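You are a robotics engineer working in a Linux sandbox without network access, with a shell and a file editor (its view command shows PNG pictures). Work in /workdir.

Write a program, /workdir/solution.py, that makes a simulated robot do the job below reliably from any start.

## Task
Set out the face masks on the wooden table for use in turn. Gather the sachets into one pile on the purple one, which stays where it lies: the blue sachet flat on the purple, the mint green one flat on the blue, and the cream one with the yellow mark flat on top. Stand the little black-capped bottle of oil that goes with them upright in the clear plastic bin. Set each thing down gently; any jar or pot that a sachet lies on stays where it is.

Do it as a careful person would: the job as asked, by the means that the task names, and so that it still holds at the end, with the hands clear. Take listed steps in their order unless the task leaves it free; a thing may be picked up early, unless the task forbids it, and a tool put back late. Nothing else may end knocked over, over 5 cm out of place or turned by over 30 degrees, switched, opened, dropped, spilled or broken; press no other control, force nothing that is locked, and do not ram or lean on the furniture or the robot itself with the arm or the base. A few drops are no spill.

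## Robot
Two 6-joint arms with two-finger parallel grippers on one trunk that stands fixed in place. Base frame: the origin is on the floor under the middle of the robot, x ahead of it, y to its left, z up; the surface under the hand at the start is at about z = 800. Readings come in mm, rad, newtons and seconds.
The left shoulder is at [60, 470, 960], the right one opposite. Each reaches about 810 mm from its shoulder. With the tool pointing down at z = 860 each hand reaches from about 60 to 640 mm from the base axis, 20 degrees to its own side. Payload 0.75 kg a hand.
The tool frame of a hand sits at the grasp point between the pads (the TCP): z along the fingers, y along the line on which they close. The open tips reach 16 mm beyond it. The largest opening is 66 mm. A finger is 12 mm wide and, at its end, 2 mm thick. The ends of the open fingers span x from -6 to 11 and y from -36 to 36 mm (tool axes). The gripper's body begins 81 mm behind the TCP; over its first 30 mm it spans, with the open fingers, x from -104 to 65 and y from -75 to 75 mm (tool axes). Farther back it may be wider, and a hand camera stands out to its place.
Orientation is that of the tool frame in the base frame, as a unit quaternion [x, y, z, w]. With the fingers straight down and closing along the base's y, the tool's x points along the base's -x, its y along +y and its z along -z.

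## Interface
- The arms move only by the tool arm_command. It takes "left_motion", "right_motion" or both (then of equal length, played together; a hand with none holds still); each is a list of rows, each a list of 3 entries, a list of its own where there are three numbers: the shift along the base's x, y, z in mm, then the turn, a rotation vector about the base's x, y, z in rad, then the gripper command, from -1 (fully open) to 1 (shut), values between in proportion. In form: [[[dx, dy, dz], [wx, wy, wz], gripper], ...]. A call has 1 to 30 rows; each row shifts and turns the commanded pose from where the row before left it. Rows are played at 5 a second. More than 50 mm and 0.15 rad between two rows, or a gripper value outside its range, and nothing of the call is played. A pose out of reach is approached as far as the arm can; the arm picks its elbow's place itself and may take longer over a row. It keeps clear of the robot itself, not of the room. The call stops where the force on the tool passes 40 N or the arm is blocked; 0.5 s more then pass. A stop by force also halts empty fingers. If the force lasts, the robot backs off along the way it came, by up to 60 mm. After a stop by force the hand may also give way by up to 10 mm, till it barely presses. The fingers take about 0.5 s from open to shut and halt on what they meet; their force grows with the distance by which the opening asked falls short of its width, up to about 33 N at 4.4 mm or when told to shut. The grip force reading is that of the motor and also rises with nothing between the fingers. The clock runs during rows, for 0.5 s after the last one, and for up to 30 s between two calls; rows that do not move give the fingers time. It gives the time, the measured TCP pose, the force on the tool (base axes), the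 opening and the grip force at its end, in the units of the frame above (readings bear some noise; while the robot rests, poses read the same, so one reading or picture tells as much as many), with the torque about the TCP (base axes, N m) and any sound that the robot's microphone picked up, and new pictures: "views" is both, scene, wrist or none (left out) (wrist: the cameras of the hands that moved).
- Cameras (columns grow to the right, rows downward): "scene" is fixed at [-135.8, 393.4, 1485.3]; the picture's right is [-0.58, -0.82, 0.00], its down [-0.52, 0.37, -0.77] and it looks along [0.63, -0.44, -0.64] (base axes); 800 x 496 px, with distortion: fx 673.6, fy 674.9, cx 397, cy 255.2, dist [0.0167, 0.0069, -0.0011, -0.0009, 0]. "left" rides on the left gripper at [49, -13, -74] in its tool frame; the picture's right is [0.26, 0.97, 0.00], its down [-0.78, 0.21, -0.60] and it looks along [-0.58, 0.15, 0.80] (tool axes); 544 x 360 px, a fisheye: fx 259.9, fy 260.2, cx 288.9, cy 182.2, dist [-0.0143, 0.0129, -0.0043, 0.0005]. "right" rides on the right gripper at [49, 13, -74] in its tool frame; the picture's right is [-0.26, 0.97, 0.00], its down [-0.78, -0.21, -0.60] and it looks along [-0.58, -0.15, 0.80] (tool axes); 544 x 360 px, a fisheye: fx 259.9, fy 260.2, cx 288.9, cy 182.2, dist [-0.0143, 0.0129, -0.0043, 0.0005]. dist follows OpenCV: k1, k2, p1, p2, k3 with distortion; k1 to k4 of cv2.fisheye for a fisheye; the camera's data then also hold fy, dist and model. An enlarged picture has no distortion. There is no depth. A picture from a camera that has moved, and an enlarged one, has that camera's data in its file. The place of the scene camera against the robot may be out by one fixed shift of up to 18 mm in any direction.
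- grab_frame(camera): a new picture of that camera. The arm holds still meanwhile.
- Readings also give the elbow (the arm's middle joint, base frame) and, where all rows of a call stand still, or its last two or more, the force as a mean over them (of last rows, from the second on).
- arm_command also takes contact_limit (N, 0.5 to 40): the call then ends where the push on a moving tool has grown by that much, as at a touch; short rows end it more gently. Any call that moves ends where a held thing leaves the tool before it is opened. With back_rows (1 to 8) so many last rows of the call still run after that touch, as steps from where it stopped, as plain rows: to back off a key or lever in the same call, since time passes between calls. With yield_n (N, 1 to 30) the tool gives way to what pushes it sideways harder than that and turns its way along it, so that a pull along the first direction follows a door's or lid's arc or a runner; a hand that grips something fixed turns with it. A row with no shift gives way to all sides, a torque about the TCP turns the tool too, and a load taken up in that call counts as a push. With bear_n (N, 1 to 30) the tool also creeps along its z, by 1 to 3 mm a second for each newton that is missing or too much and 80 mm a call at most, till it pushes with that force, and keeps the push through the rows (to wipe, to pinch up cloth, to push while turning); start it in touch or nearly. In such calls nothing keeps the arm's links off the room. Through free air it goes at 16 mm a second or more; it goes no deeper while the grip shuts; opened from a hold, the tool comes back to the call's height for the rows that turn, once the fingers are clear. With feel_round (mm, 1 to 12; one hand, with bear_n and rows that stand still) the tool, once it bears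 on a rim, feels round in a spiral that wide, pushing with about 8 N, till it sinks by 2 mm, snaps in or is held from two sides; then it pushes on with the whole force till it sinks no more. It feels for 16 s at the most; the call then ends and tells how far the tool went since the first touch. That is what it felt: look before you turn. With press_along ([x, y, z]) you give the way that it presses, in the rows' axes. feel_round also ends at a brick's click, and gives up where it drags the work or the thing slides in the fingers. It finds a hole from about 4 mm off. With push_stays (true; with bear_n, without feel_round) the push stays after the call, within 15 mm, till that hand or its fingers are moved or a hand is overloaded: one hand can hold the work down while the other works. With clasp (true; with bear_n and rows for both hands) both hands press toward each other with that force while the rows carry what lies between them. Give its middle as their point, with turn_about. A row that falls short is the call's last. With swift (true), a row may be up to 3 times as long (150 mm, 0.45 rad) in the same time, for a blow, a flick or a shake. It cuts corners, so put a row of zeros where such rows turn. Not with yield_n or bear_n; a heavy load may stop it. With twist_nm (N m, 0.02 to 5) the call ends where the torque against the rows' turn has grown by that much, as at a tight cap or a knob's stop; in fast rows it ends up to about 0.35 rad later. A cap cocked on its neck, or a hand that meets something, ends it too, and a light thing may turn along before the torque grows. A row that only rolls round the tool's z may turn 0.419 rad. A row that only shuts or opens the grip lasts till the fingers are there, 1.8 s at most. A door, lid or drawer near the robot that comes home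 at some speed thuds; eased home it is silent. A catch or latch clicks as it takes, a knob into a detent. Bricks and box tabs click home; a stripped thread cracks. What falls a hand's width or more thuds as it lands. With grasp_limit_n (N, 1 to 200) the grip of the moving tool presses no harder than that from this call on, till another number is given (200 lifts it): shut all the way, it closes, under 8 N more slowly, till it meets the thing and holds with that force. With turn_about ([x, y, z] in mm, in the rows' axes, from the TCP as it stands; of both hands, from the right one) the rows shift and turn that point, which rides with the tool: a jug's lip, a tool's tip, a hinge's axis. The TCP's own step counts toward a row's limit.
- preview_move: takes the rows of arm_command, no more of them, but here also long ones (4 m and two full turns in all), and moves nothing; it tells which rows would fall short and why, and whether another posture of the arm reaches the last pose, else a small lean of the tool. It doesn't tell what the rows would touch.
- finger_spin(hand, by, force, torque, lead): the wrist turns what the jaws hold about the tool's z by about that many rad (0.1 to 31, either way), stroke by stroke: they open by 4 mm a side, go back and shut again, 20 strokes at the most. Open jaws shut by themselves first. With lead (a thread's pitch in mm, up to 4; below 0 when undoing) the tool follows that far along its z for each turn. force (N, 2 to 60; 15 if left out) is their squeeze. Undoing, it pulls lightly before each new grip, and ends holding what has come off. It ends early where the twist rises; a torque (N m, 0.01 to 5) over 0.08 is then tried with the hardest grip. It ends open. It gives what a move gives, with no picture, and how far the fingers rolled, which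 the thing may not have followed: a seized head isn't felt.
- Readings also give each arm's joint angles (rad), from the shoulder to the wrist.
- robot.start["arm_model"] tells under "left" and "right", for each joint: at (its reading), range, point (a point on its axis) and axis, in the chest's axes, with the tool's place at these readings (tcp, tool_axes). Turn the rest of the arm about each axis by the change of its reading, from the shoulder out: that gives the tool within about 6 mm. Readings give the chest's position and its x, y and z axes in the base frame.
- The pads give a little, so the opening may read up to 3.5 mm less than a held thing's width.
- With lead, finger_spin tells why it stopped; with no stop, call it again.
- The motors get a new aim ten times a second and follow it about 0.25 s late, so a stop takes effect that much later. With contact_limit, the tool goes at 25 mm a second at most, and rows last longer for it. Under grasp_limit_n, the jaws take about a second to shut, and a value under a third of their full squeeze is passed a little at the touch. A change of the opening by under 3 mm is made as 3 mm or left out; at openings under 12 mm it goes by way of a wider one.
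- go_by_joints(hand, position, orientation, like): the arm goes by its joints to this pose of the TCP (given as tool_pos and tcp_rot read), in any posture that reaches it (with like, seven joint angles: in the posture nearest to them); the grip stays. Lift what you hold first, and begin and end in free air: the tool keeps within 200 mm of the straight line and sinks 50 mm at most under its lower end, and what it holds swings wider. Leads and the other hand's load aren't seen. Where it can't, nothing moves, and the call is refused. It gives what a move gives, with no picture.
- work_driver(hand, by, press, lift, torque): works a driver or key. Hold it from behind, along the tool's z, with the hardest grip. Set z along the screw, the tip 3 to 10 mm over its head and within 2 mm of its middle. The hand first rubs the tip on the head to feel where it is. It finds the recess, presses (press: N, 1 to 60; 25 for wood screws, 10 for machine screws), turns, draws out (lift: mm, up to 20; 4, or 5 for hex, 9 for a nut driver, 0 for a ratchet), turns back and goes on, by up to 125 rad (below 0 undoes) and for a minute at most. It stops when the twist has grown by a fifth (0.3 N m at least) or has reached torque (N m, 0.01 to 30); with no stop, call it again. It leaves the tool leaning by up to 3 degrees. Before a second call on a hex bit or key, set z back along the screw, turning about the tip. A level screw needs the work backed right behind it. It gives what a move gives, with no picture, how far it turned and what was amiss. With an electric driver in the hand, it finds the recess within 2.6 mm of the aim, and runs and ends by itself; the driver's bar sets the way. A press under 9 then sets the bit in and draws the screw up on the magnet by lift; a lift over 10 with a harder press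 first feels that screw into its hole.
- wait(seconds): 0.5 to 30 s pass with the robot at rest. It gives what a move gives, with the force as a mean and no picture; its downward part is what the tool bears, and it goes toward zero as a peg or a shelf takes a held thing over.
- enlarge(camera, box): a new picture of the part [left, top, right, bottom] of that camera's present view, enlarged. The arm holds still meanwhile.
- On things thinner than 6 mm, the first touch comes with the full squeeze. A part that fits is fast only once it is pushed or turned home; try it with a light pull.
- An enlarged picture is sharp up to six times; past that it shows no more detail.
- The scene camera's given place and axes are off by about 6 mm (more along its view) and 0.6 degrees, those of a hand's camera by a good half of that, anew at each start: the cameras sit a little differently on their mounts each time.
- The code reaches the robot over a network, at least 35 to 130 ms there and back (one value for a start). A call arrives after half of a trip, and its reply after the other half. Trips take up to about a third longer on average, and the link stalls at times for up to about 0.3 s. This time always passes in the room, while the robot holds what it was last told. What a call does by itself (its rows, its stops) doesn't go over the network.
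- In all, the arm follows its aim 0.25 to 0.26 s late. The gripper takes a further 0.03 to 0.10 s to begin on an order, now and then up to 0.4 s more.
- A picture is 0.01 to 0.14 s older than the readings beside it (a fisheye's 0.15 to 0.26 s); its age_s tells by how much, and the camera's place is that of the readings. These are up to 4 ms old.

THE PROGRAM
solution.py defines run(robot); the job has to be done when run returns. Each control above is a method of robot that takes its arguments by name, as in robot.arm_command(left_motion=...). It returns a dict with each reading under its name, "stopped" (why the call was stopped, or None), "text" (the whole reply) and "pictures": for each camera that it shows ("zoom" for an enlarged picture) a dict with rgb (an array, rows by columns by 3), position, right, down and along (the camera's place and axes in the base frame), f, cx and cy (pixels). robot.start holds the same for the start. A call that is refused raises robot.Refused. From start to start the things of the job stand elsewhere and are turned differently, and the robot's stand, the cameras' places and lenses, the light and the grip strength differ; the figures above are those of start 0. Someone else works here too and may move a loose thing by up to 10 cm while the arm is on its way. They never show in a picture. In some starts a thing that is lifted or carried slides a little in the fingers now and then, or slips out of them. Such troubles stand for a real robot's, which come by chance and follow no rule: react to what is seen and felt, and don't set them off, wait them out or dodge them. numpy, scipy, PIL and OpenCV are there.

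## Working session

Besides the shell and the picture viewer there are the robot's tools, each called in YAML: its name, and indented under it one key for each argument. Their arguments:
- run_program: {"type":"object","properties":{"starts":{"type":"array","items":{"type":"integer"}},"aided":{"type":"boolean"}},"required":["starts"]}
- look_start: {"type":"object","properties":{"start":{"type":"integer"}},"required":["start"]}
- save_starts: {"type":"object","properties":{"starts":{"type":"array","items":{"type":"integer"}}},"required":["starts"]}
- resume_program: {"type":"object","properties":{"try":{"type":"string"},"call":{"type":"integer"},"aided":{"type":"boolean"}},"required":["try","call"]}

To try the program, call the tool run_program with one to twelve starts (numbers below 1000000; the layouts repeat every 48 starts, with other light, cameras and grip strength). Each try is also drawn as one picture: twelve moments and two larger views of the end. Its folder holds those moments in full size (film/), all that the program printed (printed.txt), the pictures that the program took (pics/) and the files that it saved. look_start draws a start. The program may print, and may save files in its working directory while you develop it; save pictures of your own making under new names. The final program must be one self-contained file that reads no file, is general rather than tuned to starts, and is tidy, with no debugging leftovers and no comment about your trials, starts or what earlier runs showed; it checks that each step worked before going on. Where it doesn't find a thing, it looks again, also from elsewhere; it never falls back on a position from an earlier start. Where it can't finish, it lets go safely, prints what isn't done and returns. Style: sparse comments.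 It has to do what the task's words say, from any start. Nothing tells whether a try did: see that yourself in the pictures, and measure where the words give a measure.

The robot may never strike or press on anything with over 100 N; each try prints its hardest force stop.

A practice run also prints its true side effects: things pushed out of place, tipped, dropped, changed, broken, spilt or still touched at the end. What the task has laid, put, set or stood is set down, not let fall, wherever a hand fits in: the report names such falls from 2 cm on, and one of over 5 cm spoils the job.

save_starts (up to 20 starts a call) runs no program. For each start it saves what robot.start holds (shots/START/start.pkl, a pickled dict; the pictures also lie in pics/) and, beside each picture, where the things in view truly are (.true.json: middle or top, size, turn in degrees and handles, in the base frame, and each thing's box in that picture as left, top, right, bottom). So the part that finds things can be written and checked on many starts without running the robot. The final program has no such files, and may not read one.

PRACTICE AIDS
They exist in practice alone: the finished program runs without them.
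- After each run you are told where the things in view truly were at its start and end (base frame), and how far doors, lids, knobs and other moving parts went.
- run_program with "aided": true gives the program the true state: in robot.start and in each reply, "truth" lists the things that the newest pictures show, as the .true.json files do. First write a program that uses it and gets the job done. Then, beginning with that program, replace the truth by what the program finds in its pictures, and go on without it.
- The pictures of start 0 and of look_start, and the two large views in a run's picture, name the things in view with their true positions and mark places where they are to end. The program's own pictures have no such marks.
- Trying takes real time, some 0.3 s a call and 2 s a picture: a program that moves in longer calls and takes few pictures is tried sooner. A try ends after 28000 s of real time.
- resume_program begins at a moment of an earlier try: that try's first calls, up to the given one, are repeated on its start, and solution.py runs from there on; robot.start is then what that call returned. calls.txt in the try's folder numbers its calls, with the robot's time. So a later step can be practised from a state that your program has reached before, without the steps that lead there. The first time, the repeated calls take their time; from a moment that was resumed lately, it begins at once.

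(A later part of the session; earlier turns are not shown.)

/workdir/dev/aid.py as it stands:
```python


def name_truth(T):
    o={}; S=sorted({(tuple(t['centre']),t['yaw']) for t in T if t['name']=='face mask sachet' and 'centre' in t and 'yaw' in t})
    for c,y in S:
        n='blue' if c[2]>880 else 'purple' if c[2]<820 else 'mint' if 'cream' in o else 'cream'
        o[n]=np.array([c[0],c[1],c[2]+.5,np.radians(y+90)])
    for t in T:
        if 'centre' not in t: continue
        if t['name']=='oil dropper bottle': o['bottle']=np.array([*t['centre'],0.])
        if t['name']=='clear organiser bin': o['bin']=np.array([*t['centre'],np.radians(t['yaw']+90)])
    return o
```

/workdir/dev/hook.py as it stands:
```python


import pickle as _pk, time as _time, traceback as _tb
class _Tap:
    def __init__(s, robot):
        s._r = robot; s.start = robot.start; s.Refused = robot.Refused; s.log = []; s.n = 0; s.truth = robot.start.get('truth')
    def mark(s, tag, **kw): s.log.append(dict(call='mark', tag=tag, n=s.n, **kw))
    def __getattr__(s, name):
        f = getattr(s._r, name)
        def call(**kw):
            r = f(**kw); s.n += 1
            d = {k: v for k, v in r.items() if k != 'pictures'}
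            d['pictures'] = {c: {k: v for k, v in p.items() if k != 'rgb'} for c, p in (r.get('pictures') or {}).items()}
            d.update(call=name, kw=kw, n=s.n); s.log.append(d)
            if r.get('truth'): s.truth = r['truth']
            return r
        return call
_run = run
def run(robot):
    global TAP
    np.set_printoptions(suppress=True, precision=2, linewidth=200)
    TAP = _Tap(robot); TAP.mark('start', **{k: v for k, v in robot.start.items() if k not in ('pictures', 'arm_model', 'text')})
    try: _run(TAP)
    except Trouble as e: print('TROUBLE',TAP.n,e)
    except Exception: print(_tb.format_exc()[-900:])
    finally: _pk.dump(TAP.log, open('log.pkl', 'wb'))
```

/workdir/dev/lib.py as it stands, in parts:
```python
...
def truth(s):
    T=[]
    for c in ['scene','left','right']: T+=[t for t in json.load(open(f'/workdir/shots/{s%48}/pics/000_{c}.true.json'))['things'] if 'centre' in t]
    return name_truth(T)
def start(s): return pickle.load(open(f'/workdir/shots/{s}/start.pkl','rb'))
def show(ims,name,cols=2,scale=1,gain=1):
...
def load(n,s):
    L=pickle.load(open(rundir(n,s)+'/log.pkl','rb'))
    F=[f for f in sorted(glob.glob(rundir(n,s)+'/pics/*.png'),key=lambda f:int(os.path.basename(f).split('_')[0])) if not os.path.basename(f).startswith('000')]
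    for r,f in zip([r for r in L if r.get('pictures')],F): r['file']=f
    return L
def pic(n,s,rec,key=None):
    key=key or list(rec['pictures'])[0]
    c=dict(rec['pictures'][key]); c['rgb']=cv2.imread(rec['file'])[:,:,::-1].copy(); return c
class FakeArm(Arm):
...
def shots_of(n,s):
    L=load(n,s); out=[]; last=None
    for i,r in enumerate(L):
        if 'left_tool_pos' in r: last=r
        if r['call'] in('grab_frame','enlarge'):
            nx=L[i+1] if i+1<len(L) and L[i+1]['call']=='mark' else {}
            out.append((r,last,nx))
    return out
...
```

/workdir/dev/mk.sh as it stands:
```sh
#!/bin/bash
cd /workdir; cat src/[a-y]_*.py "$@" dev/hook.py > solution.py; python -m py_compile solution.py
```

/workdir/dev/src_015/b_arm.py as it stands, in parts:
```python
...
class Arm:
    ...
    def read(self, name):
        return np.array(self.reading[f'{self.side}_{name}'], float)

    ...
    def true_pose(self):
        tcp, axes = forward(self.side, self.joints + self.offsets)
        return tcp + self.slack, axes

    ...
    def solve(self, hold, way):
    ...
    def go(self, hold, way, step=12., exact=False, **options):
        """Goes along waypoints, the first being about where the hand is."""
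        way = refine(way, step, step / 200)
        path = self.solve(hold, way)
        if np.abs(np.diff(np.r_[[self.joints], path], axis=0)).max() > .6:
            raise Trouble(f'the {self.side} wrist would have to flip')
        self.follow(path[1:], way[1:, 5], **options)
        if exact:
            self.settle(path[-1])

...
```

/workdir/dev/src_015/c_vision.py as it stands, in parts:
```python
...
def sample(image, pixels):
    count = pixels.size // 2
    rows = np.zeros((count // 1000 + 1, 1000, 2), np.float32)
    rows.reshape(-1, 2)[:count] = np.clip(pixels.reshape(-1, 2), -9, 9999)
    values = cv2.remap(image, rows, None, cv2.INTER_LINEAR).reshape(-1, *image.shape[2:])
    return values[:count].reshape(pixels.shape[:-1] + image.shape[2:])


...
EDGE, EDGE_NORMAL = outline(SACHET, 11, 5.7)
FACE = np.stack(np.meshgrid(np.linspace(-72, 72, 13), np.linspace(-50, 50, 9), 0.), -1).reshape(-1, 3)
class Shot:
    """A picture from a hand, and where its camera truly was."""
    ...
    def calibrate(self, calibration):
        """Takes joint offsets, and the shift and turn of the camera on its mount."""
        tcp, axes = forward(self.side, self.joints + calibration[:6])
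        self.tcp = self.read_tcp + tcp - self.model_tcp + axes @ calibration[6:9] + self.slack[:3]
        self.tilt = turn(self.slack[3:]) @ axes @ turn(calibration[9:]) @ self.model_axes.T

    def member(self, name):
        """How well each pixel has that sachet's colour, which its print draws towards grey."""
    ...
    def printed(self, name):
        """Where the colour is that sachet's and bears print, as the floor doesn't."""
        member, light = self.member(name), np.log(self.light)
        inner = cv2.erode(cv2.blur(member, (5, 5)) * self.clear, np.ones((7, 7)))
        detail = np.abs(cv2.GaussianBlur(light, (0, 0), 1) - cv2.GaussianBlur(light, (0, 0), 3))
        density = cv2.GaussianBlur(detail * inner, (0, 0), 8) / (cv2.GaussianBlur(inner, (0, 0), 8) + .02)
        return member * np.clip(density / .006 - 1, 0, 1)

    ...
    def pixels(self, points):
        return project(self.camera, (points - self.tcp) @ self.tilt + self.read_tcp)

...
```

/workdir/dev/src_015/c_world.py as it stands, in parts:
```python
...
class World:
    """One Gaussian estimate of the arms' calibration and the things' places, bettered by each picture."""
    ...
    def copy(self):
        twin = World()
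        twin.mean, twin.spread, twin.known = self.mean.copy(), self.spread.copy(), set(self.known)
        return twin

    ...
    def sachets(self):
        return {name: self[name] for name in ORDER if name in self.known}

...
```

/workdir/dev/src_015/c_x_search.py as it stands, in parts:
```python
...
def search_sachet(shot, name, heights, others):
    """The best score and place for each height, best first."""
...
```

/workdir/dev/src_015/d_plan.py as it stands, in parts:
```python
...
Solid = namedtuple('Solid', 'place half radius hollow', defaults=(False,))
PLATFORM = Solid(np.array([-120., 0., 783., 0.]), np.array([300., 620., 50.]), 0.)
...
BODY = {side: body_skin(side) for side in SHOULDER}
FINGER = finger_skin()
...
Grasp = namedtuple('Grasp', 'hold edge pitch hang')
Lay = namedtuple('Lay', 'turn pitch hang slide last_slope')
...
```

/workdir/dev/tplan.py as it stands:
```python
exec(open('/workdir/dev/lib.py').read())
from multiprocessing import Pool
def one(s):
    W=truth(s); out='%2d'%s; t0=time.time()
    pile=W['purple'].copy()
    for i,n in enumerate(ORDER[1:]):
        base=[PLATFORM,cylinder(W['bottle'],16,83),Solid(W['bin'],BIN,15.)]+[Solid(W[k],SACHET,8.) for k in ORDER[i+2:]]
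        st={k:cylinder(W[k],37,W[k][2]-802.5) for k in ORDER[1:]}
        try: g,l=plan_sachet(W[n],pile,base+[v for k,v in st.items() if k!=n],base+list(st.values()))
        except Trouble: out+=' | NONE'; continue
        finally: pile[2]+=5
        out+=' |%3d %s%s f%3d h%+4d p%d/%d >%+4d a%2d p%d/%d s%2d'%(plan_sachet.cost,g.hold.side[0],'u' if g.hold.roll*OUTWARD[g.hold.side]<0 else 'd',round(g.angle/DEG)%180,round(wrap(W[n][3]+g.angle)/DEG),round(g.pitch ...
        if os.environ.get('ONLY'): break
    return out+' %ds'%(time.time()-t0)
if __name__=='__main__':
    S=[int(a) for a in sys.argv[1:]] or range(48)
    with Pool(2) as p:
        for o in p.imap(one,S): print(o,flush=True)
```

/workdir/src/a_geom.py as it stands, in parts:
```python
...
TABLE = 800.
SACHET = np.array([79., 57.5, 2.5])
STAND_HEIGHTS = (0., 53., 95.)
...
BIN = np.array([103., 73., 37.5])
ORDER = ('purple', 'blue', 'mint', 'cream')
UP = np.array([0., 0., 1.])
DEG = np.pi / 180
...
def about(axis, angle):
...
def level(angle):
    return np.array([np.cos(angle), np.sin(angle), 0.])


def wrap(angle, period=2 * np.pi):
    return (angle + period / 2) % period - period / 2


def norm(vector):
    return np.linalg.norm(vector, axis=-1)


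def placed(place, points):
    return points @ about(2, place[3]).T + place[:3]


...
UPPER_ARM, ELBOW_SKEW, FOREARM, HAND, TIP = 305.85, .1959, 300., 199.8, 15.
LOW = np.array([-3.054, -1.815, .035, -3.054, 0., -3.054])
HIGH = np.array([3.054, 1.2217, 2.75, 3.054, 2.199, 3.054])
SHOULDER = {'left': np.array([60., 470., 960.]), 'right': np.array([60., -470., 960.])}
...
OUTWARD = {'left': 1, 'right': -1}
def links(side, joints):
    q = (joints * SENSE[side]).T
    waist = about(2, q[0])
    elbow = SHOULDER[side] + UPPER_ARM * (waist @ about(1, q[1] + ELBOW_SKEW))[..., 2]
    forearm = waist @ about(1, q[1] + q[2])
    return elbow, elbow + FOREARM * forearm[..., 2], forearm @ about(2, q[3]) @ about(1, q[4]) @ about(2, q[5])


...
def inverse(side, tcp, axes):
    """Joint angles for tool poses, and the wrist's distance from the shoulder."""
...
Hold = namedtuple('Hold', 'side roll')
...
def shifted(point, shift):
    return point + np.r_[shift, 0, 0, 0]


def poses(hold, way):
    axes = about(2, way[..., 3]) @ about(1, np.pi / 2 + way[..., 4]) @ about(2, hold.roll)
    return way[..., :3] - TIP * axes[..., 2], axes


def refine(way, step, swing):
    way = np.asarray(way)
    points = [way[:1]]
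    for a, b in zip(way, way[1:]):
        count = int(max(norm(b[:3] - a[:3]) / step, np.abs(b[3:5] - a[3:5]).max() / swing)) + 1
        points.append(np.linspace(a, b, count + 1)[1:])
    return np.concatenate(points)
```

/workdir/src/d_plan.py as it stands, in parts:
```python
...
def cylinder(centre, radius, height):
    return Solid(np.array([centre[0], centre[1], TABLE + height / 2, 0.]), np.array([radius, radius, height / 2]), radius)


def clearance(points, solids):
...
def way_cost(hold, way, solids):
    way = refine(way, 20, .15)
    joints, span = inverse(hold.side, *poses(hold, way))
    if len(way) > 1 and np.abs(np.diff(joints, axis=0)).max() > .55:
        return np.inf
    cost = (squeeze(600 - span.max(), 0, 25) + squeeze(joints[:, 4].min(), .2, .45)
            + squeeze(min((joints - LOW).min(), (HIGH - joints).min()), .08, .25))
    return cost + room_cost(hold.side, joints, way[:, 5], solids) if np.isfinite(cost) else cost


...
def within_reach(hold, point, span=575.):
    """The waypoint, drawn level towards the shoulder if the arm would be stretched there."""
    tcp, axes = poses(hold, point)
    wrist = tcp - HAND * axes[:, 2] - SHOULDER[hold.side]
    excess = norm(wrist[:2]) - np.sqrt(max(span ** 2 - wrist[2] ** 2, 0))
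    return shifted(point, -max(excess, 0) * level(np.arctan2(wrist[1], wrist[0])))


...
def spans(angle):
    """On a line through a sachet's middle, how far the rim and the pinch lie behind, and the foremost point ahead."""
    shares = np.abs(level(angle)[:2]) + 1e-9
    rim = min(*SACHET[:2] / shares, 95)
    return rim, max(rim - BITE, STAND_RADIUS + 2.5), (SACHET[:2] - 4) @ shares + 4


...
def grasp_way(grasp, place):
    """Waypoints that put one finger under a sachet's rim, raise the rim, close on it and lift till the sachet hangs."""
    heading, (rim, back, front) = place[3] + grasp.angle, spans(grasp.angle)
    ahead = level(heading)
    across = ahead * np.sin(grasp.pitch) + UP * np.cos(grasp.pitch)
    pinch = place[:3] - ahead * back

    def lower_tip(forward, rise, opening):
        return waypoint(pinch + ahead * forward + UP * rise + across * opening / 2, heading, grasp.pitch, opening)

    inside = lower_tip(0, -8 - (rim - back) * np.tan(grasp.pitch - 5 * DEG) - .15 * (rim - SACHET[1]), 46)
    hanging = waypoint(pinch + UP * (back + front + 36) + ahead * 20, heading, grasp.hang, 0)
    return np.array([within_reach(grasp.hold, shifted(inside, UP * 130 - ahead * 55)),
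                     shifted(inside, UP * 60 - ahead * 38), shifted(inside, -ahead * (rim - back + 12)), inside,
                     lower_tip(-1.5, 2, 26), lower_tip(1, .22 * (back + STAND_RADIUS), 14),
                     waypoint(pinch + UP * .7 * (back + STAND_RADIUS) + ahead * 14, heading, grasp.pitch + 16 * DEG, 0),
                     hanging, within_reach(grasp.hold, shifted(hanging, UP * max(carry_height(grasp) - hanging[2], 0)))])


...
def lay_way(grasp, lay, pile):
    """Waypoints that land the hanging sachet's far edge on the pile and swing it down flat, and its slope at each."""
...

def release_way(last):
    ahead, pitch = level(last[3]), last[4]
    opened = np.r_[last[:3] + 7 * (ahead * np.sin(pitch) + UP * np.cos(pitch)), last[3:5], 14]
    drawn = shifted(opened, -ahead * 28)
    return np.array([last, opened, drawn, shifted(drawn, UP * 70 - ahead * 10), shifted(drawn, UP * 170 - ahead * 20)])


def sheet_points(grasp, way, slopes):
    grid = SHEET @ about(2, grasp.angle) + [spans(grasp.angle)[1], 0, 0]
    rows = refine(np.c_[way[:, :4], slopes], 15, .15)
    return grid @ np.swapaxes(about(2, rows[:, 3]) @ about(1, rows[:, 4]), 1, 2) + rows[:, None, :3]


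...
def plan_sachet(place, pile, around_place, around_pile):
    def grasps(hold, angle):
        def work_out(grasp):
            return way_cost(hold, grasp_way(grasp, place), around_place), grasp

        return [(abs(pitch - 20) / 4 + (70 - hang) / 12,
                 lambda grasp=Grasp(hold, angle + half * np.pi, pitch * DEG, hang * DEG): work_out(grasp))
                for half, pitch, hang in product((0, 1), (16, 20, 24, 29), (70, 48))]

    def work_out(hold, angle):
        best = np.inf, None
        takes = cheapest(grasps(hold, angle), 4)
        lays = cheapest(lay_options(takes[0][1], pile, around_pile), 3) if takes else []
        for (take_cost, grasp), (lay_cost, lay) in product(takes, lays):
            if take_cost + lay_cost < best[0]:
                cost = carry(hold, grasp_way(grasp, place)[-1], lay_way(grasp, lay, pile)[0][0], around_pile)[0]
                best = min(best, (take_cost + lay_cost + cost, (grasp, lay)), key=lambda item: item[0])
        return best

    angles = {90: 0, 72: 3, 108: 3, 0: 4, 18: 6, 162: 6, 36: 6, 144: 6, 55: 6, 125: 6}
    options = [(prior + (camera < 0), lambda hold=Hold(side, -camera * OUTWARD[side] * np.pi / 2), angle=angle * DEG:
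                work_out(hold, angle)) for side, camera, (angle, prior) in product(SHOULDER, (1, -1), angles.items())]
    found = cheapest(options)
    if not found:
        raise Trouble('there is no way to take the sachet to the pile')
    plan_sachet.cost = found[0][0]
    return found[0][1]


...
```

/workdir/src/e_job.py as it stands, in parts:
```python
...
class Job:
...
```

```bash
cd /workdir; cat >> dev/lib.py <<'EOF'
def why(hold,way,solids):
    way=refine(way,20,.15); j,span=inverse(hold.side,*poses(hold,way))
    elbow,wrist,axes=links(hold.side,j); tcp=wrist+HAND*axes[...,2]
    finger=FINGER+np.multiply.outer(way[:,5]/2,[0,1,0])[:,None]
    fingers=np.concatenate([finger,finger*[1,-1,1]],1)@np.swapaxes(axes,1,2)+tcp[:,None]; body=BODY[hold.side]@np.swapaxes(axes,1,2)+tcp[:,None]
    m=np.minimum(j-LOW,HIGH-j).min(0)
    return 'jump %.2f span %d q5 %.2f lim %.2f(j%d) table %d body %d fing %d arm %d'%(np.abs(np.diff(j,axis=0)).max() if len(j)>1 else 0,span.max(),j[:,4].min(),m.min(),m.argmin(),body[...,2].min()-TABLE,clearance(body,solids),clearance(fingers,solids),clearance(np.linspace(wrist,elbow,8)-40*UP,solids))
def scene(s,n='blue'):
    W=truth(s); i=ORDER.index(n)
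    base=[PLATFORM,cylinder(W['bottle'],16,83),Solid(W['bin'],BIN,15.)]+[Solid(W[k],SACHET,8.) for k in ORDER[i+1:]]
    st={k:cylinder(W[k],37,W[k][2]-802.5) for k in ORDER[1:]}
    return W,base+[v for k,v in st.items() if k!=n],base+list(st.values())
EOF
python - <<'EOF'
exec(open('/workdir/dev/lib.py').read())
for s in (0,9,44):
    W,A,B=scene(s)
    for cam in (1,-1):
        hold=Hold('left',-cam*np.pi/2)
        for h in (-90,-72,-55):
            g=Grasp(hold,h*DEG-W['blue'][3],20*DEG,70*DEG); print(s,'ud'[cam<0],h,why(hold,grasp_way(g,W['blue']),A))
W,A,B=scene(0)
for h in (-114,-84,-54,-24,6,36,66):
  for p,hg in ((67,80),(78,85)):
    hold=Hold('left',-np.pi/2*(1 if h<-20 else -1)); g=Grasp(hold,90*DEG,.3,1); l=Lay(h*DEG-W['purple'][3],p*DEG,hg*DEG,0); way,sl=lay_way(g,l,W['purple'])
    print(h,p,why(hold,np.r_[way,release_way(way[-1])[1:]],B),'sheet %d'%clearance(sheet_points(g,way,sl),B))
EOF
```

```text
0 u -90 jump 0.63 span 612 q5 0.66 lim 0.16(j2) table 66 body -8 fing -1 arm 50
0 u -72 jump 1.03 span 611 q5 0.29 lim 0.16(j2) table 65 body 31 fing 27 arm 50
0 u -55 jump 4.52 span 613 q5 0.19 lim 0.16(j2) table 63 body 48 fing 50 arm 50
0 d -90 jump 5.87 span 612 q5 0.66 lim 0.03(j5) table 66 body -4 fing -1 arm 50
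0 d -72 jump 5.26 span 611 q5 0.29 lim 0.16(j2) table 65 body 25 fing 29 arm 50
0 d -55 jump 1.76 span 613 q5 0.19 lim 0.16(j2) table 63 body 45 fing 50 arm 50
9 u -90 jump 0.56 span 618 q5 0.65 lim 0.16(j2) table 66 body -8 fing -1 arm 50
9 u -72 jump 1.05 span 617 q5 0.28 lim 0.16(j2) table 65 body 31 fing 27 arm 50
9 u -55 jump 4.58 span 619 q5 0.19 lim 0.16(j2) table 63 body 48 fing 50 arm 50
9 d -90 jump 5.86 span 618 q5 0.65 lim 0.06(j5) table 66 body -4 fing -1 arm 50
9 d -72 jump 5.23 span 617 q5 0.28 lim 0.16(j2) table 65 body 25 fing 29 arm 50
9 d -55 jump 1.70 span 619 q5 0.19 lim 0.16(j2) table 63 body 45 fing 50 arm 50
44 u -90 jump 0.55 span 639 q5 0.74 lim 0.16(j2) table 66 body -8 fing -1 arm 50
44 u -72 jump 0.78 span 636 q5 0.35 lim 0.16(j2) table 65 body 31 fing 27 arm 50
44 u -55 jump 3.65 span 635 q5 0.11 lim 0.00(j3) table 63 body 48 fing 50 arm 50
44 d -90 jump 5.92 span 639 q5 0.74 lim 0.09(j5) table 66 body -4 fing -1 arm 50
44 d -72 jump 5.50 span 636 q5 0.35 lim 0.16(j2) table 65 body 25 fing 29 arm 50
44 d -55 jump 2.63 span 635 q5 0.11 lim 0.00(j3) table 63 body 45 fing 50 arm 50
-114 67 jump 0.16 span 602 q5 1.32 lim 0.28(j4) table 87 body 29 fing -1 arm 50 sheet -2
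-114 78 jump 0.18 span 603 q5 1.30 lim 0.27(j4) table 105 body 47 fing -2 arm 50 sheet -2
-84 67 jump 0.19 span 590 q5 0.93 lim 0.38(j1) table 87 body 29 fing 0 arm 50 sheet -1
-84 78 jump 0.25 span 600 q5 1.03 lim 0.25(j1) table 105 body 47 fing -2 arm 50 sheet -1
-54 67 jump 0.27 span 591 q5 0.60 lim 0.34(j1) table 87 body 31 fing 0 arm 50 sheet -1
-54 78 jump 0.46 span 610 q5 0.85 lim 0.12(j1) table 105 body 48 fing 0 arm 50 sheet -1
-24 67 jump 0.29 span 591 q5 0.54 lim 0.34(j1) table 87 body 29 fing 0 arm 50 sheet -2
-24 78 jump 0.45 span 612 q5 0.82 lim 0.12(j1) table 105 body 47 fing -1 arm 50 sheet -2
6 67 jump 0.22 span 590 q5 0.80 lim 0.36(j1) table 87 body 29 fing 0 arm 50 sheet -6
6 78 jump 0.37 span 604 q5 0.96 lim 0.18(j1) table 105 body 47 fing -1 arm 50 sheet -6
36 67 jump 0.11 span 590 q5 1.18 lim 0.41(j1) table 87 body 4 fing 11 arm 50 sheet -2
36 78 jump 0.12 span 590 q5 1.21 lim 0.35(j1) table 105 body 22 fing 12 arm 50 sheet -2
66 67 jump 0.19 span 654 q5 1.55 lim -0.00(j1) table 87 body 18 fing 30 arm 50 sheet -2
66 78 jump 0.21 span 644 q5 1.50 lim 0.11(j1) table 105 body 34 fing 34 arm 50 sheet -2
```

```bash
cd /workdir; python - <<'EOF'
p='src/d_plan.py'; s=open(p).read()
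s=s.replace("np.abs(np.diff(joints, axis=0)).max() > .55:","np.abs(np.diff(joints, axis=0)).max() > 1.1:")
s=s.replace('''                     hanging, within_reach(grasp.hold, shifted(hanging''','''                     within_reach(grasp.hold, hanging), within_reach(grasp.hold, shifted(hanging''')
s=s.replace('''    drawn = shifted(opened, -ahead * 28)
    return np.array([last, opened, drawn, shifted(drawn, UP * 70 - ahead * 10), shifted(drawn, UP * 170 - ahead * 20)])''','''    drawn = shifted(opened, -ahead * (5 + 20 * np.cos(pitch)))
    return np.array([last, opened, drawn, shifted(drawn, UP * 70 - ahead * 15), within_reach(hold, shifted(drawn, UP * 150 - ahead * 20))])''')
s=s.replace("def release_way(last):","def release_way(hold, last):").replace("release_way(way[-1])","release_way(grasp.hold, way[-1])")
s=s.replace("angles = {90: 0, 72: 3, 108: 3, 0: 4, 18: 6, 162: 6, 36: 6, 144: 6, 55: 6, 125: 6}","angles = {90: 0, 78: 2, 102: 2, 66: 4, 114: 4, 0: 4, 14: 6, 166: 6, 36: 7, 144: 7}")
s=s.replace("product((0, 1), (16, 20, 24, 29), (70, 48))","product((0, 1), (16, 20, 24, 29), (70, 55, 42))")
open(p,'w').write(s)
p='src/e_job.py'; s=open(p).read()
s=s.replace("release_way(way[-1])","release_way(hold, way[-1])")
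open(p,'w').write(s)
p='src/b_arm.py'; s=open(p).read()
s=s.replace('''        way = refine(way, step, step / 200)
        path = self.solve(hold, way)
''','''        way = refine(way, step, step / 200)
        counts = np.abs(np.diff(self.solve(hold, way), axis=0)).max(1) // .12 + 1
        way = np.concatenate([way[:1]] + [np.linspace(a, b, int(n) + 1)[1:] for a, b, n in zip(way, way[1:], counts)])
        path = self.solve(hold, way)
''')
open(p,'w').write(s)
EOF
export OMP_NUM_THREADS=1 OPENBLAS_NUM_THREADS=1; time ONLY=1 python dev/tplan.py | paste - -
```

```text
 0 | 36 ld f  0 h  +0 p20/70 > +56 a50 p67/80 s 0 4s	 1 | 22 ru f 90 h +90 p20/70 > +32 a20 p38/40 s 0 3s
 2 | 22 ld f  0 h  +0 p20/70 > +11 a10 p57/57 s 0 3s	 3 | 18 lu f102 h -78 p20/70 >  -2 a22 p57/57 s 0 3s
 4 | 24 lu f102 h -78 p20/70 > -39 a12 p57/57 s20 3s	 5 | 14 ru f 90 h +90 p20/70 > +36 a40 p47/48 s 0 3s
 6 | 25 ld f 14 h +14 p20/70 >  +3 a 4 p57/57 s 0 5s	 7 | 17 ru f102 h+102 p20/70 > +30 a18 p57/57 s 0 6s
 8 | 16 lu f102 h -78 p20/70 >  -4 a32 p57/57 s 0 3s	 9 | 19 lu f102 h -78 p20/70 > -62 a12 p57/57 s 0 3s
10 | 16 ld f  0 h  +0 p20/70 > -50 a 0 p57/57 s 0 3s	11 | 20 lu f102 h -78 p20/70 > -49 a 8 p57/57 s20 3s
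12 | 24 ru f 90 h +90 p20/70 > +54 a60 p47/48 s 0 3s	13 | 15 lu f102 h -78 p20/70 > -78 a62 p38/40 s 0 3s
14 | 14 ld f  0 h  +0 p20/70 > -60 a 0 p57/57 s 0 3s	15 | 16 lu f102 h -78 p20/70 > -59 a 2 p57/57 s 0 2s
16 | 22 ld f  0 h  +0 p20/70 > -46 a 0 p57/57 s20 3s	17 | 25 ru f 90 h +90 p20/70 > +40 a50 p47/48 s20 3s
18 | 14 ld f166 h -14 p20/70 > -17 a 6 p47/48 s 0 3s	19 | 12 rd f166 h -14 p20/70 >  +6 a16 p38/40 s 0 1s
20 | 16 ru f 90 h +90 p20/70 > +27 a60 p47/48 s 0 3s	21 | 18 lu f102 h -78 p20/70 > -88 a18 p57/57 s 0 3s
22 | 18 ld f144 h -36 p20/70 >  +2 a 6 p38/40 s 0 3s	23 | 21 rd f  0 h  +0 p20/70 > +22 a20 p38/40 s 0 3s
24 | 14 ru f 90 h +90 p24/70 > +62 a 0 p38/40 s20 3s	25 | 23 ru f 90 h +90 p20/70 > +19 a20 p47/48 s20 3s
26 | 11 lu f102 h -78 p20/70 > -46 a 2 p57/57 s 0 3s	27 | 28 ld f  0 h  +0 p20/70 >  +4 a70 p38/40 s20 3s
28 | 11 rd f  0 h  +0 p20/70 >  -6 a10 p38/40 s 0 1s	29 | 35 ru f 90 h +90 p20/70 > +24 a20 p38/40 s45 3s
30 | 14 ru f 90 h +90 p20/70 > +26 a50 p47/48 s 0 3s	31 | 12 ru f 90 h +90 p20/70 > +21 a20 p47/48 s 0 2s
32 | 17 lu f102 h -78 p20/70 > -19 a42 p47/48 s 0 3s	33 | 33 ld f166 h -14 p20/70 >  +4 a16 p38/40 s45 3s
34 | 13 lu f102 h -78 p20/70 > -43 a 2 p57/57 s 0 3s	35 | 14 rd f  0 h  +0 p20/70 > +25 a30 p47/48 s 0 2s
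36 | 16 ld f 14 h +14 p20/70 > +12 a16 p57/57 s 0 4s	37 | 25 lu f102 h -78 p20/70 > -56 a82 p47/48 s 0 3s
38 | 18 lu f102 h -78 p20/70 > -42 a 2 p57/57 s20 3s	39 | 29 ru f 90 h +90 p20/70 > +37 a90 p47/48 s20 3s
40 |  6 ru f 90 h +90 p20/70 > +80 a 0 p38/40 s 0 0s	41 |  8 ru f 90 h +90 p20/70 > +38 a 0 p47/48 s 0 3s
42 |  7 lu f102 h -78 p20/70 > -67 a 8 p38/40 s 0 2s	43 | 18 lu f102 h -78 p20/70 >  +0 a22 p47/48 s 0 3s
44 | 33 lu f102 h -78 p20/70 >  +4 a12 p47/48 s20 4s	45 | 24 ru f 90 h +90 p20/70 > +25 a 0 p38/40 s45 3s
46 | 16 lu f102 h -78 p20/70 >  +0 a12 p57/57 s 0 3s	47 | 11 lu f102 h -78 p20/70 > -54 a 2 p57/57 s 0 2s
real	1m24.521s
user	2m44.733s
sys	0m0.076s
```

```bash
cd /workdir; cat > dev/spy.py <<'EOF'


def _spy():
    S=type('S',(),{})()
    def woken(near):
        T=[t for t in (TAP.truth or []) if t['name']=='face mask sachet' and 'corners' in t and norm(np.array(t['centre'])-near)<130]
        return max(T,key=lambda t:t['centre'][2]+t['top_z']) if T else None
    look0=Job.look
    def look(self,arm,**kw):
        r=look0(self,arm,**kw); w=self.world
        TAP.mark('look',side=arm.side,kw={k:v for k,v in kw.items()},ok=r,mean=w.mean.copy(),known=set(w.known),slack=self.shots[-1].slack,spread=w.spread.copy())
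        if kw.get('watch') and not r: print('<%s? %d>'%(kw['watch'][:2],TAP.n),end='')
        return r
    Job.look=look
    pick0=Job.pick
    def pick(self,name,g):
        print(name[:2],'%s%s f%d p%d/%d'%(g.hold.side[0],'u' if g.hold.roll*OUTWARD[g.hold.side]<0 else 'd',round(g.angle/DEG)%180,round(g.pitch/DEG),round(g.hang/DEG)),end=' ')
        TAP.mark('pick',name=name,grasp=tuple(g[1:])); r=pick0(self,name,g)
        if TAP.truth:
            T=name_truth(TAP.start['truth']); arm=self.arms[g.hold.side]
            TAP.grab_frame(camera=arm.side); p,R=arm.true_pose(); tip=p+15*R[:,2]-(self.world[name]-T[name])[:3]; t=woken(tip)
            if t: d=t['centre']-tip; print('[slip %.0f side %.0f]'%(norm(d)-spans(g.angle)[1],d@level(r[3]+np.pi/2)),end=' ')
        return r
    Job.pick=pick
    lay0=Job.lay
    def lay(self,name,g,l,raised):
        pile=self.pile()
        try: lay0(self,name,g,l,raised)
        finally: print('> %+d p%d/%d s%d'%(round(wrap(pile[3]+l.turn)/DEG),round(l.pitch/DEG),round(l.hang/DEG),l.slide),end=' ')
        H=about(2,pile[3]+l.turn); print('seen %d %d'%tuple(((self.world[name]-self.world['purple'])[:3]@H)[:2].round()),end=' ')
        t=woken(pile[:3]+[0,0,5])
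        if t:
            C=np.array(t['corners']); e=max((C[1]-C[0],C[2]-C[1]),key=norm)
            print('true %d %d tw %d'%(*((np.array(t['centre'])-name_truth(TAP.start['truth'])['purple'][:3])@H).round()[:2],wrap(np.arctan2(e[1],e[0])-(pile[3]+l.turn-g.angle),np.pi)/DEG),end='')
        print()
    Job.lay=lay
_spy()
EOF
dev/mk.sh dev/aid.py dev/spy.py
```

```text
(no output)
```

run_program:
  starts: [0,3,4,21,22,29,10]
  aided: true

```text
start 0: the program ran to its end; ended at 205 s after 116 calls; force stops 0; side effects: none; picture: runs/016_start0/film.png
truly, at the start (base frame, mm): oil dropper bottle middle [400.0, 64.0, 840.0], turned -90.0 degrees; face mask sachet middle [370.0, -76.0, 897.0], turned -90.0 degrees; face mask sachet middle [520.0, 162.0, 802.0], turned 96.0 degrees; face mask sachet middle [580.0, 274.0, 855.0], turned -90.0 degrees; face mask sachet middle [380.0, 204.0, 855.0], turned -90.0 degrees; cotton bud pot middle [370.0, -76.0, 847.0], turned -90.0 degrees; lid middle [400.0, 64.0, 874.0], turned -90.0 degrees; clear organiser bin middle [521.0, -115.0, 837.0], turned -176.0 degrees; clay mask jar middle [380.0, 204.0, 825.0], turned -90.0 degrees
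truly, at the end (base frame, mm): oil dropper bottle middle [400.0, 64.0, 840.0], turned -90.0 degrees; clear organiser bin top [521.0, -115.0, 803.0], turned -176.0 degrees; face mask sachet middle [522.0, 171.0, 807.0]; face mask sachet middle [520.0, 162.0, 802.0], turned 96.0 degrees; face mask sachet middle [530.0, 150.0, 811.0]; face mask sachet middle [515.0, 151.0, 815.0]; lid middle [380.0, 204.0, 848.0], turned -90.0 degrees; lid middle [580.0, 272.0, 848.0], turned -90.0 degrees; lid middle [400.0, 64.0, 874.0], turned -90.0 degrees; clay mask jar middle [380.0, 204.0, 825.0], turned -90.0 degrees; face cream jar middle [580.0, 272.0, 825.0], turned -90.0 degrees; cotton bud pot middle [370.0, -76.0, 847.0], turned -90.0 degrees; clear organiser bin middle [521.0, -115.0, 837.0], turned -176.0 degrees
bl ld f0 p20/70 <bl? 32>[slip 8 side -3] > +55 p67/80 s0 seen 11 6 true 11 5 tw 6
mi lu f90 p20/70 [slip 4 side 3] > -85 p47/70 s0 seen 9 3 true 9 4 tw 8
cr lu f90 p20/70 <cr? 94>[slip 4 side -7] > -85 p47/70 s0 seen 9 -6 true 11 -6 tw -6

start 3: the program ran to its end; ended at 212 s after 115 calls; force stops 0; side effects: none; picture: runs/016_start3/film.png
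truly, at the start (base frame, mm): oil dropper bottle middle [350.0, 66.0, 840.0], turned -90.0 degrees; clear organiser bin top [451.0, -131.0, 803.0], turned 4.0 degrees; face mask sachet middle [320.0, -74.0, 897.0], turned -90.0 degrees; face mask sachet middle [555.0, 116.0, 802.0], turned -172.0 degrees; face mask sachet middle [530.0, 276.0, 855.0], turned -90.0 degrees; face mask sachet middle [330.0, 206.0, 855.0], turned -90.0 degrees; clay mask jar middle [330.0, 206.0, 825.0], turned -90.0 degrees; cotton bud pot middle [320.0, -74.0, 847.0], turned -90.0 degrees; lid middle [350.0, 66.0, 874.0], turned -90.0 degrees; clear organiser bin middle [451.0, -131.0, 837.0], turned 4.0 degrees
truly, at the end (base frame, mm): oil dropper bottle middle [350.0, 66.0, 840.0], turned -90.0 degrees; clear organiser bin top [451.0, -131.0, 803.0], turned 4.0 degrees; face mask sachet middle [564.0, 130.0, 807.0]; face mask sachet middle [555.0, 116.0, 802.0], turned -172.0 degrees; face mask sachet middle [556.0, 109.0, 811.0]; face mask sachet middle [557.0, 111.0, 815.0]; lid middle [530.0, 275.0, 848.0], turned -90.0 degrees; face cream jar middle [530.0, 275.0, 825.0], turned -90.0 degrees; lid middle [350.0, 66.0, 874.0], turned -90.0 degrees; lid middle [330.0, 204.0, 848.0], turned -90.0 degrees; clay mask jar middle [330.0, 204.0, 825.0], turned -90.0 degrees; cotton bud pot middle [320.0, -78.0, 847.0], turned -88.0 degrees; clear organiser bin middle [451.0, -131.0, 837.0], turned 4.0 degrees
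bl lu f102 p20/70 [slip 6 side 20] > -2 p57/57 s0 seen 8 14 true 9 14 tw 15
mi lu f90 p20/70 [slip 3 side 1] > -2 p57/57 s0 seen -1 -6 true -1 -6 tw -6
cr lu f90 p20/70 [slip 2 side 2] > -2 p57/57 s0 seen 1 -5 true 2 -5 tw -2

start 4: the program ran to its end; ended at 189 s after 113 calls; force stops 0; side effects: none; picture: runs/016_start4/film.png
truly, at the start (base frame, mm): oil dropper bottle middle [450.0, 66.0, 840.0], turned -90.0 degrees; clear organiser bin top [564.0, -148.0, 803.0], turned -175.0 degrees; face mask sachet middle [420.0, -74.0, 897.0], turned -90.0 degrees; face mask sachet middle [615.0, 119.0, 802.0], turned 141.0 degrees; face mask sachet middle [630.0, 276.0, 855.0], turned -90.0 degrees; face mask sachet middle [430.0, 206.0, 855.0], turned -90.0 degrees; clay mask jar middle [430.0, 206.0, 825.0], turned -90.0 degrees; lid middle [450.0, 66.0, 874.0], turned -90.0 degrees; cotton bud pot middle [420.0, -74.0, 847.0], turned -90.0 degrees; face cream jar middle [630.0, 276.0, 825.0], turned -90.0 degrees; clear organiser bin middle [564.0, -148.0, 837.0], turned -175.0 degrees
truly, at the end (base frame, mm): oil dropper bottle middle [450.0, 66.0, 840.0], turned -90.0 degrees; clear organiser bin top [564.0, -148.0, 803.0], turned -175.0 degrees; face mask sachet middle [642.0, 130.0, 807.0]; face mask sachet middle [615.0, 119.0, 802.0], turned 141.0 degrees; face mask sachet middle [618.0, 113.0, 811.0]; face mask sachet middle [610.0, 107.0, 815.0]; lid middle [430.0, 202.0, 848.0], turned -90.0 degrees; lid middle [450.0, 66.0, 874.0], turned -90.0 degrees; lid middle [630.0, 280.0, 848.0], turned -90.0 degrees; clay mask jar middle [430.0, 202.0, 825.0], turned -90.0 degrees; face cream jar middle [630.0, 280.0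, 825.0], turned -90.0 degrees; cotton bud pot middle [420.0, -79.0, 847.0], turned -88.0 degrees; clear organiser bin middle [564.0, -148.0, 837.0], turned -175.0 degrees
truly, parts that move: dial turns from 0 (shut) to 355 (open) degrees: 0 at the start, 0 to 0 on the way, 0 at the end
bl lu f102 p20/70 [slip 4 side 11] > -38 p57/57 s20 seen 15 24 true 13 25 tw 29
mi lu f90 p29/70 [slip 1 side 1] > -38 p57/57 s0 seen 5 -2 true 6 -3 tw -1
cr lu f90 p20/70 <cr? 93>[slip 6 side -3] > -48 p47/48 s0 seen 4 -11 true 6 -12 tw -6

start 21: the program ran to its end; ended at 192 s after 115 calls; force stops 0; side effects: none; picture: runs/016_start21/film.png
truly, at the start (base frame, mm): oil dropper bottle middle [400.0, 69.0, 840.0], turned -90.0 degrees; clear organiser bin top [527.0, -109.0, 803.0], turned 2.0 degrees; face mask sachet middle [370.0, -71.0, 897.0], turned -90.0 degrees; face mask sachet middle [536.0, 114.0, 802.0], turned 62.0 degrees; face mask sachet middle [580.0, 279.0, 855.0], turned -90.0 degrees; face mask sachet middle [380.0, 209.0, 855.0], turned -90.0 degrees; cotton bud pot middle [370.0, -71.0, 847.0], turned -90.0 degrees; lid middle [400.0, 69.0, 874.0], turned -90.0 degrees; clear organiser bin middle [527.0, -109.0, 837.0], turned 2.0 degrees; clay mask jar middle [380.0, 209.0, 825.0], turned -90.0 degrees; face cream jar middle [580.0, 279.0, 825.0], turned -90.0 degrees
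truly, at the end (base frame, mm): oil dropper bottle middle [400.0, 69.0, 840.0], turned -90.0 degrees; clear organiser bin top [527.0, -109.0, 803.0], turned 2.0 degrees; face mask sachet middle [553.0, 111.0, 807.0]; face mask sachet middle [536.0, 114.0, 802.0], turned 62.0 degrees; face mask sachet middle [557.0, 98.0, 811.0]; face mask sachet middle [526.0, 117.0, 815.0]; lid middle [400.0, 69.0, 874.0], turned -90.0 degrees; lid middle [380.0, 209.0, 848.0], turned -90.0 degrees; lid middle [580.0, 279.0, 848.0], turned -90.0 degrees; clay mask jar middle [380.0, 209.0, 825.0], turned -90.0 degrees; face cream jar middle [580.0, 279.0, 825.0], turned -90.0 degrees; cotton bud pot middle [370.0, -71.0, 847.0], turned -90.0 degrees; clear organiser bin middle [527.0, -109.0, 837.0], turned 2.0 degrees
bl lu f102 p20/70 [slip 4 side 9] > -88 p57/57 s0 seen 4 16 true 3 17 tw 20
mi lu f90 p20/70 [slip 5 side 3] > -108 p57/57 s0 seen 8 24 true 8 25 tw 14
cr lu f90 p20/70 [slip 3 side 8] > -108 p57/57 s0 seen -1 -11 true 0 -10 tw -13

start 22: the program ran to its end; ended at 140 s after 82 calls; force stops 0; side effects: none; picture: runs/016_start22/film.png
truly, at the start (base frame, mm): oil dropper bottle middle [336.0, -10.0, 840.0], turned -90.0 degrees; clear organiser bin top [517.0, -173.0, 803.0], turned 11.0 degrees; face mask sachet middle [306.0, -150.0, 897.0], turned -90.0 degrees; face mask sachet middle [575.0, 52.0, 802.0], turned -58.0 degrees; face mask sachet middle [516.0, 200.0, 855.0], turned -90.0 degrees; face mask sachet middle [316.0, 130.0, 855.0], turned -90.0 degrees; lid middle [336.0, -10.0, 874.0], turned -90.0 degrees; cotton bud pot middle [306.0, -150.0, 847.0], turned -90.0 degrees; clay mask jar middle [316.0, 130.0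, 825.0], turned -90.0 degrees; face cream jar middle [516.0, 200.0, 825.0], turned -90.0 degrees; clear organiser bin middle [517.0, -173.0, 837.0], turned 11.0 degrees
truly, at the end (base frame, mm): oil dropper bottle middle [336.0, -10.0, 840.0], turned -90.0 degrees; clear organiser bin top [517.0, -173.0, 803.0], turned 11.0 degrees; face mask sachet middle [306.0, -150.0, 897.0], turned -90.0 degrees; face mask sachet middle [575.0, 52.0, 802.0], turned -58.0 degrees; face mask sachet middle [516.0, 200.0, 855.0], turned -90.0 degrees; face mask sachet middle [316.0, 130.0, 855.0], turned -90.0 degrees; lid middle [336.0, -10.0, 874.0], turned -90.0 degrees; clay mask jar middle [316.0, 130.0, 825.0], turned -90.0 degrees; face cream jar middle [516.0, 200.0, 825.0], turned -90.0 degrees; cotton bud pot middle [306.0, -150.0, 847.0], turned -90.0 degrees
truly, parts that move: dial turns from 0 (shut) to 355 (open) degrees: 0 at the start, 0 to 0 on the way, 0 at the end
TROUBLE 82 the cream sachet is not to be seen

start 29: the program ran to its end; ended at 193 s after 113 calls; force stops 0; side effects: none; picture: runs/016_start29/film.png
truly, at the start (base frame, mm): oil dropper bottle middle [450.0, 49.0, 840.0], turned -90.0 degrees; clear organiser bin top [556.0, -184.0, 803.0], turned 178.0 degrees; face mask sachet middle [420.0, -91.0, 897.0], turned -90.0 degrees; face mask sachet middle [618.0, 62.0, 802.0], turned 44.0 degrees; face mask sachet middle [630.0, 259.0, 855.0], turned -90.0 degrees; face mask sachet middle [430.0, 189.0, 855.0], turned -90.0 degrees; cotton bud pot middle [420.0, -91.0, 847.0], turned -90.0 degrees; lid middle [450.0, 49.0, 874.0], turned -90.0 degrees; clay mask jar middle [430.0, 189.0, 825.0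], turned -90.0 degrees; clear organiser bin middle [556.0, -184.0, 837.0], turned 178.0 degrees; face cream jar middle [630.0, 259.0, 825.0], turned -90.0 degrees
truly, at the end (base frame, mm): oil dropper bottle middle [450.0, 49.0, 840.0], turned -90.0 degrees; clear organiser bin top [556.0, -184.0, 803.0], turned 178.0 degrees; face mask sachet middle [623.0, 41.0, 807.0]; face mask sachet middle [618.0, 62.0, 802.0], turned 44.0 degrees; face mask sachet middle [602.0, 55.0, 811.0]; face mask sachet middle [603.0, 58.0, 814.0]; lid middle [450.0, 49.0, 874.0], turned -90.0 degrees; lid middle [430.0, 188.0, 848.0], turned -90.0 degrees; lid middle [630.0, 258.0, 848.0], turned -90.0 degrees; clay mask jar middle [430.0, 188.0, 825.0], turned -90.0 degrees; face cream jar middle [630.0, 258.0, 825.0], turned -90.0 degrees; cotton bud pot middle [420.0, -91.0, 847.0], turned -90.0 degrees; clear organiser bin middle [556.0, -184.0, 837.0], turned 178.0 degrees; dial middle [0.0, -720.0, 868.0], turned to 0.0 degrees (shut 0.0, open 355.0); kitchen timer middle [0.0, -720.0, 837.0], turned -170.0 degrees
truly, parts that move: dial turns from 0 (shut) to 355 (open) degrees: 0 at the start, 0 to 0 on the way, 0 at the end
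bl ru f78 p20/70 [slip 4 side -11] > +34 p38/40 s45 seen -9 -20 true -8 -20 tw -25
mi lu f102 p20/70 [slip 7 side -2] > -66 p38/40 s0 seen -1 -18 true 0 -17 tw -10
cr lu f90 p20/70 [slip 6 side 3] > -66 p38/40 s0 seen -3 -16 true -3 -15 tw -11

start 10: the program ran to its end; ended at 198 s after 118 calls; force stops 0; side effects: none; picture: runs/016_start10/film.png
truly, at the start (base frame, mm): oil dropper bottle middle [450.0, 149.0, 840.0], turned -90.0 degrees; clear organiser bin top [581.0, -108.0, 803.0], turned -8.0 degrees; face mask sachet middle [420.0, 9.0, 897.0], turned -90.0 degrees; face mask sachet middle [610.0, 174.0, 802.0], turned -140.0 degrees; face mask sachet middle [630.0, 359.0, 855.0], turned -90.0 degrees; face mask sachet middle [430.0, 289.0, 855.0], turned -90.0 degrees; clay mask jar middle [430.0, 289.0, 825.0], turned -90.0 degrees; cotton bud pot middle [420.0, 9.0, 847.0], turned -90.0 degrees; lid middle [450.0, 149.0, 874.0], turned -90.0 degrees; clear organiser bin middle [581.0, -108.0, 837.0], turned -8.0 degrees
truly, at the end (base frame, mm): oil dropper bottle middle [450.0, 149.0, 840.0], turned -90.0 degrees; clear organiser bin top [581.0, -108.0, 803.0], turned -8.0 degrees; face mask sachet middle [634.0, 201.0, 806.0]; face mask sachet middle [610.0, 174.0, 802.0], turned -140.0 degrees; face mask sachet middle [592.0, 176.0, 810.0]; face mask sachet middle [608.0, 173.0, 814.0]; lid middle [450.0, 149.0, 874.0], turned -90.0 degrees; lid middle [430.0, 288.0, 848.0], turned -90.0 degrees; lid middle [630.0, 359.0, 848.0], turned -90.0 degrees; clay mask jar middle [430.0, 288.0, 825.0], turned -90.0 degrees; face cream jar middle [630.0, 359.0, 825.0], turned -90.0 degrees; cotton bud pot middle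 [426.0, 12.0, 847.0], turned -91.0 degrees; clear organiser bin middle [581.0, -108.0, 837.0], turned -8.0 degrees; dial middle [0.0, -720.0, 868.0], turned to 0.0 degrees (shut 0.0, open 355.0); kitchen timer middle [0.0, -720.0, 837.0], turned -170.0 degrees
truly, parts that move: dial turns from 0 (shut) to 355 (open) degrees: 0 at the start, 0 to 0 on the way, 0 at the end
bl ld f0 p20/70 <bl? 32>[slip -1 side 1] > -50 p57/57 s0 seen -6 35 true -6 36 tw 9
mi lu f144 p20/70 [slip 10 side -15] > -71 p38/40 s0 seen -4 -26 true -2 -27 tw -17
cr lu f90 p20/70 [slip 4 side -4] > -71 p47/48 s0 seen -1 -2 true 0 -2 tw 0
```

```bash
cd /workdir; cat > dev/seepics.py <<'EOF'
exec(open('/workdir/dev/lib.py').read())
def shot_at(n,s,L,i):
    r=L[i]; last=[q for q in L[:i] if 'left_tool_pos' in q][-1]; side=list(r['pictures'])[0]
    sh=Shot(pic(n,s,r),FakeArm(side,last)); mk=[q for q in L[i:i+3] if q['call']=='mark' and q['tag']=='look']
    w=World()
    if mk: w.mean=mk[0]['mean'].copy(); w.known=set(mk[0]['known']); w.spread=mk[0]['spread'].copy(); sh.slack=mk[0]['slack']
    sh.calibrate(w[side]); return sh,w
def drawn_on(sh,w,label=''):
    im=sh.camera['rgb'].astype(float); im=np.clip(im*115/im[im.sum(2)>20].mean(),0,255).astype(np.uint8).copy()
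    for k,p in w.sachets.items():
        for u in sh.pixels(placed(p,EDGE)): cv2.circle(im,tuple(int(round(v)) for v in np.clip(u,-99,999)),1,{'purple':(255,0,255),'blue':(0,0,255),'mint':(0,255,0),'cream':(255,128,0)}[k],-1)
    cv2.putText(im,label,(5,20),0,.7,(255,255,0),2); return im
if __name__=='__main__':
    n,s=int(sys.argv[1]),int(sys.argv[2]); L=load(n,s); want=[int(a) for a in sys.argv[3:]]
    I=[i for i,r in enumerate(L) if r.get('file') and list(r['pictures'])[0] in SHOULDER]; print([L[i]['n'] for i in I])
    show([drawn_on(*shot_at(n,s,L,i),str(L[i]['n'])) for i in I if L[i]['n'] in want],'a',cols=3,scale=.9)
EOF
python - <<'EOF'
__name__='x'
exec(open('/workdir/dev/seepics.py').read())
n,s=16,22; L=load(n,s); I=[i for i,r in enumerate(L) if r.get('file')]; ims=[]
for i in I[:1]+I[5:7]:
    sh,w=shot_at(n,s,L,i); ims+=[drawn_on(sh,w,str(L[i]['n'])),sh.member('cream')*255,sh.printed('cream')*255]
    T=truth(s)['cream']; px=sh.pixels(placed(T,FACE)); print(L[i]['n'],np.median(sample(sh.hue,px),0),np.median(sample(sh.light,px)),[(round(a,2),b.round()) for a,b in search_sachet(sh,'cream',TABLE+2.5+np.array(STAND_HEIGHTS),w.sachets)][:2],T)
show(ims,'a',cols=3,scale=.8)
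EOF
```

```text
6 [-0.1   0.18] 1.0128634 [(np.float32(0.66), array([322., 125., 856.,   0.])), (np.float32(0.58), array([ 715., -120.,  898.,    2.]))] [316.  130.  855.5   0. ]
22 [-0.1   0.27] 0.24719729 [(np.float32(0.53), array([708., 608., 898.,   1.])), (np.float32(0.52), array([ 745., -382.,  856.,    3.]))] [316.  130.  855.5   0. ]
25 [-0.11  0.25] 0.2987173 [(np.float32(0.56), array([ 738., -402.,  856.,    1.])), (np.float32(0.55), array([ 682., -392.,  898.,    2.]))] [316.  130.  855.5   0. ]
```

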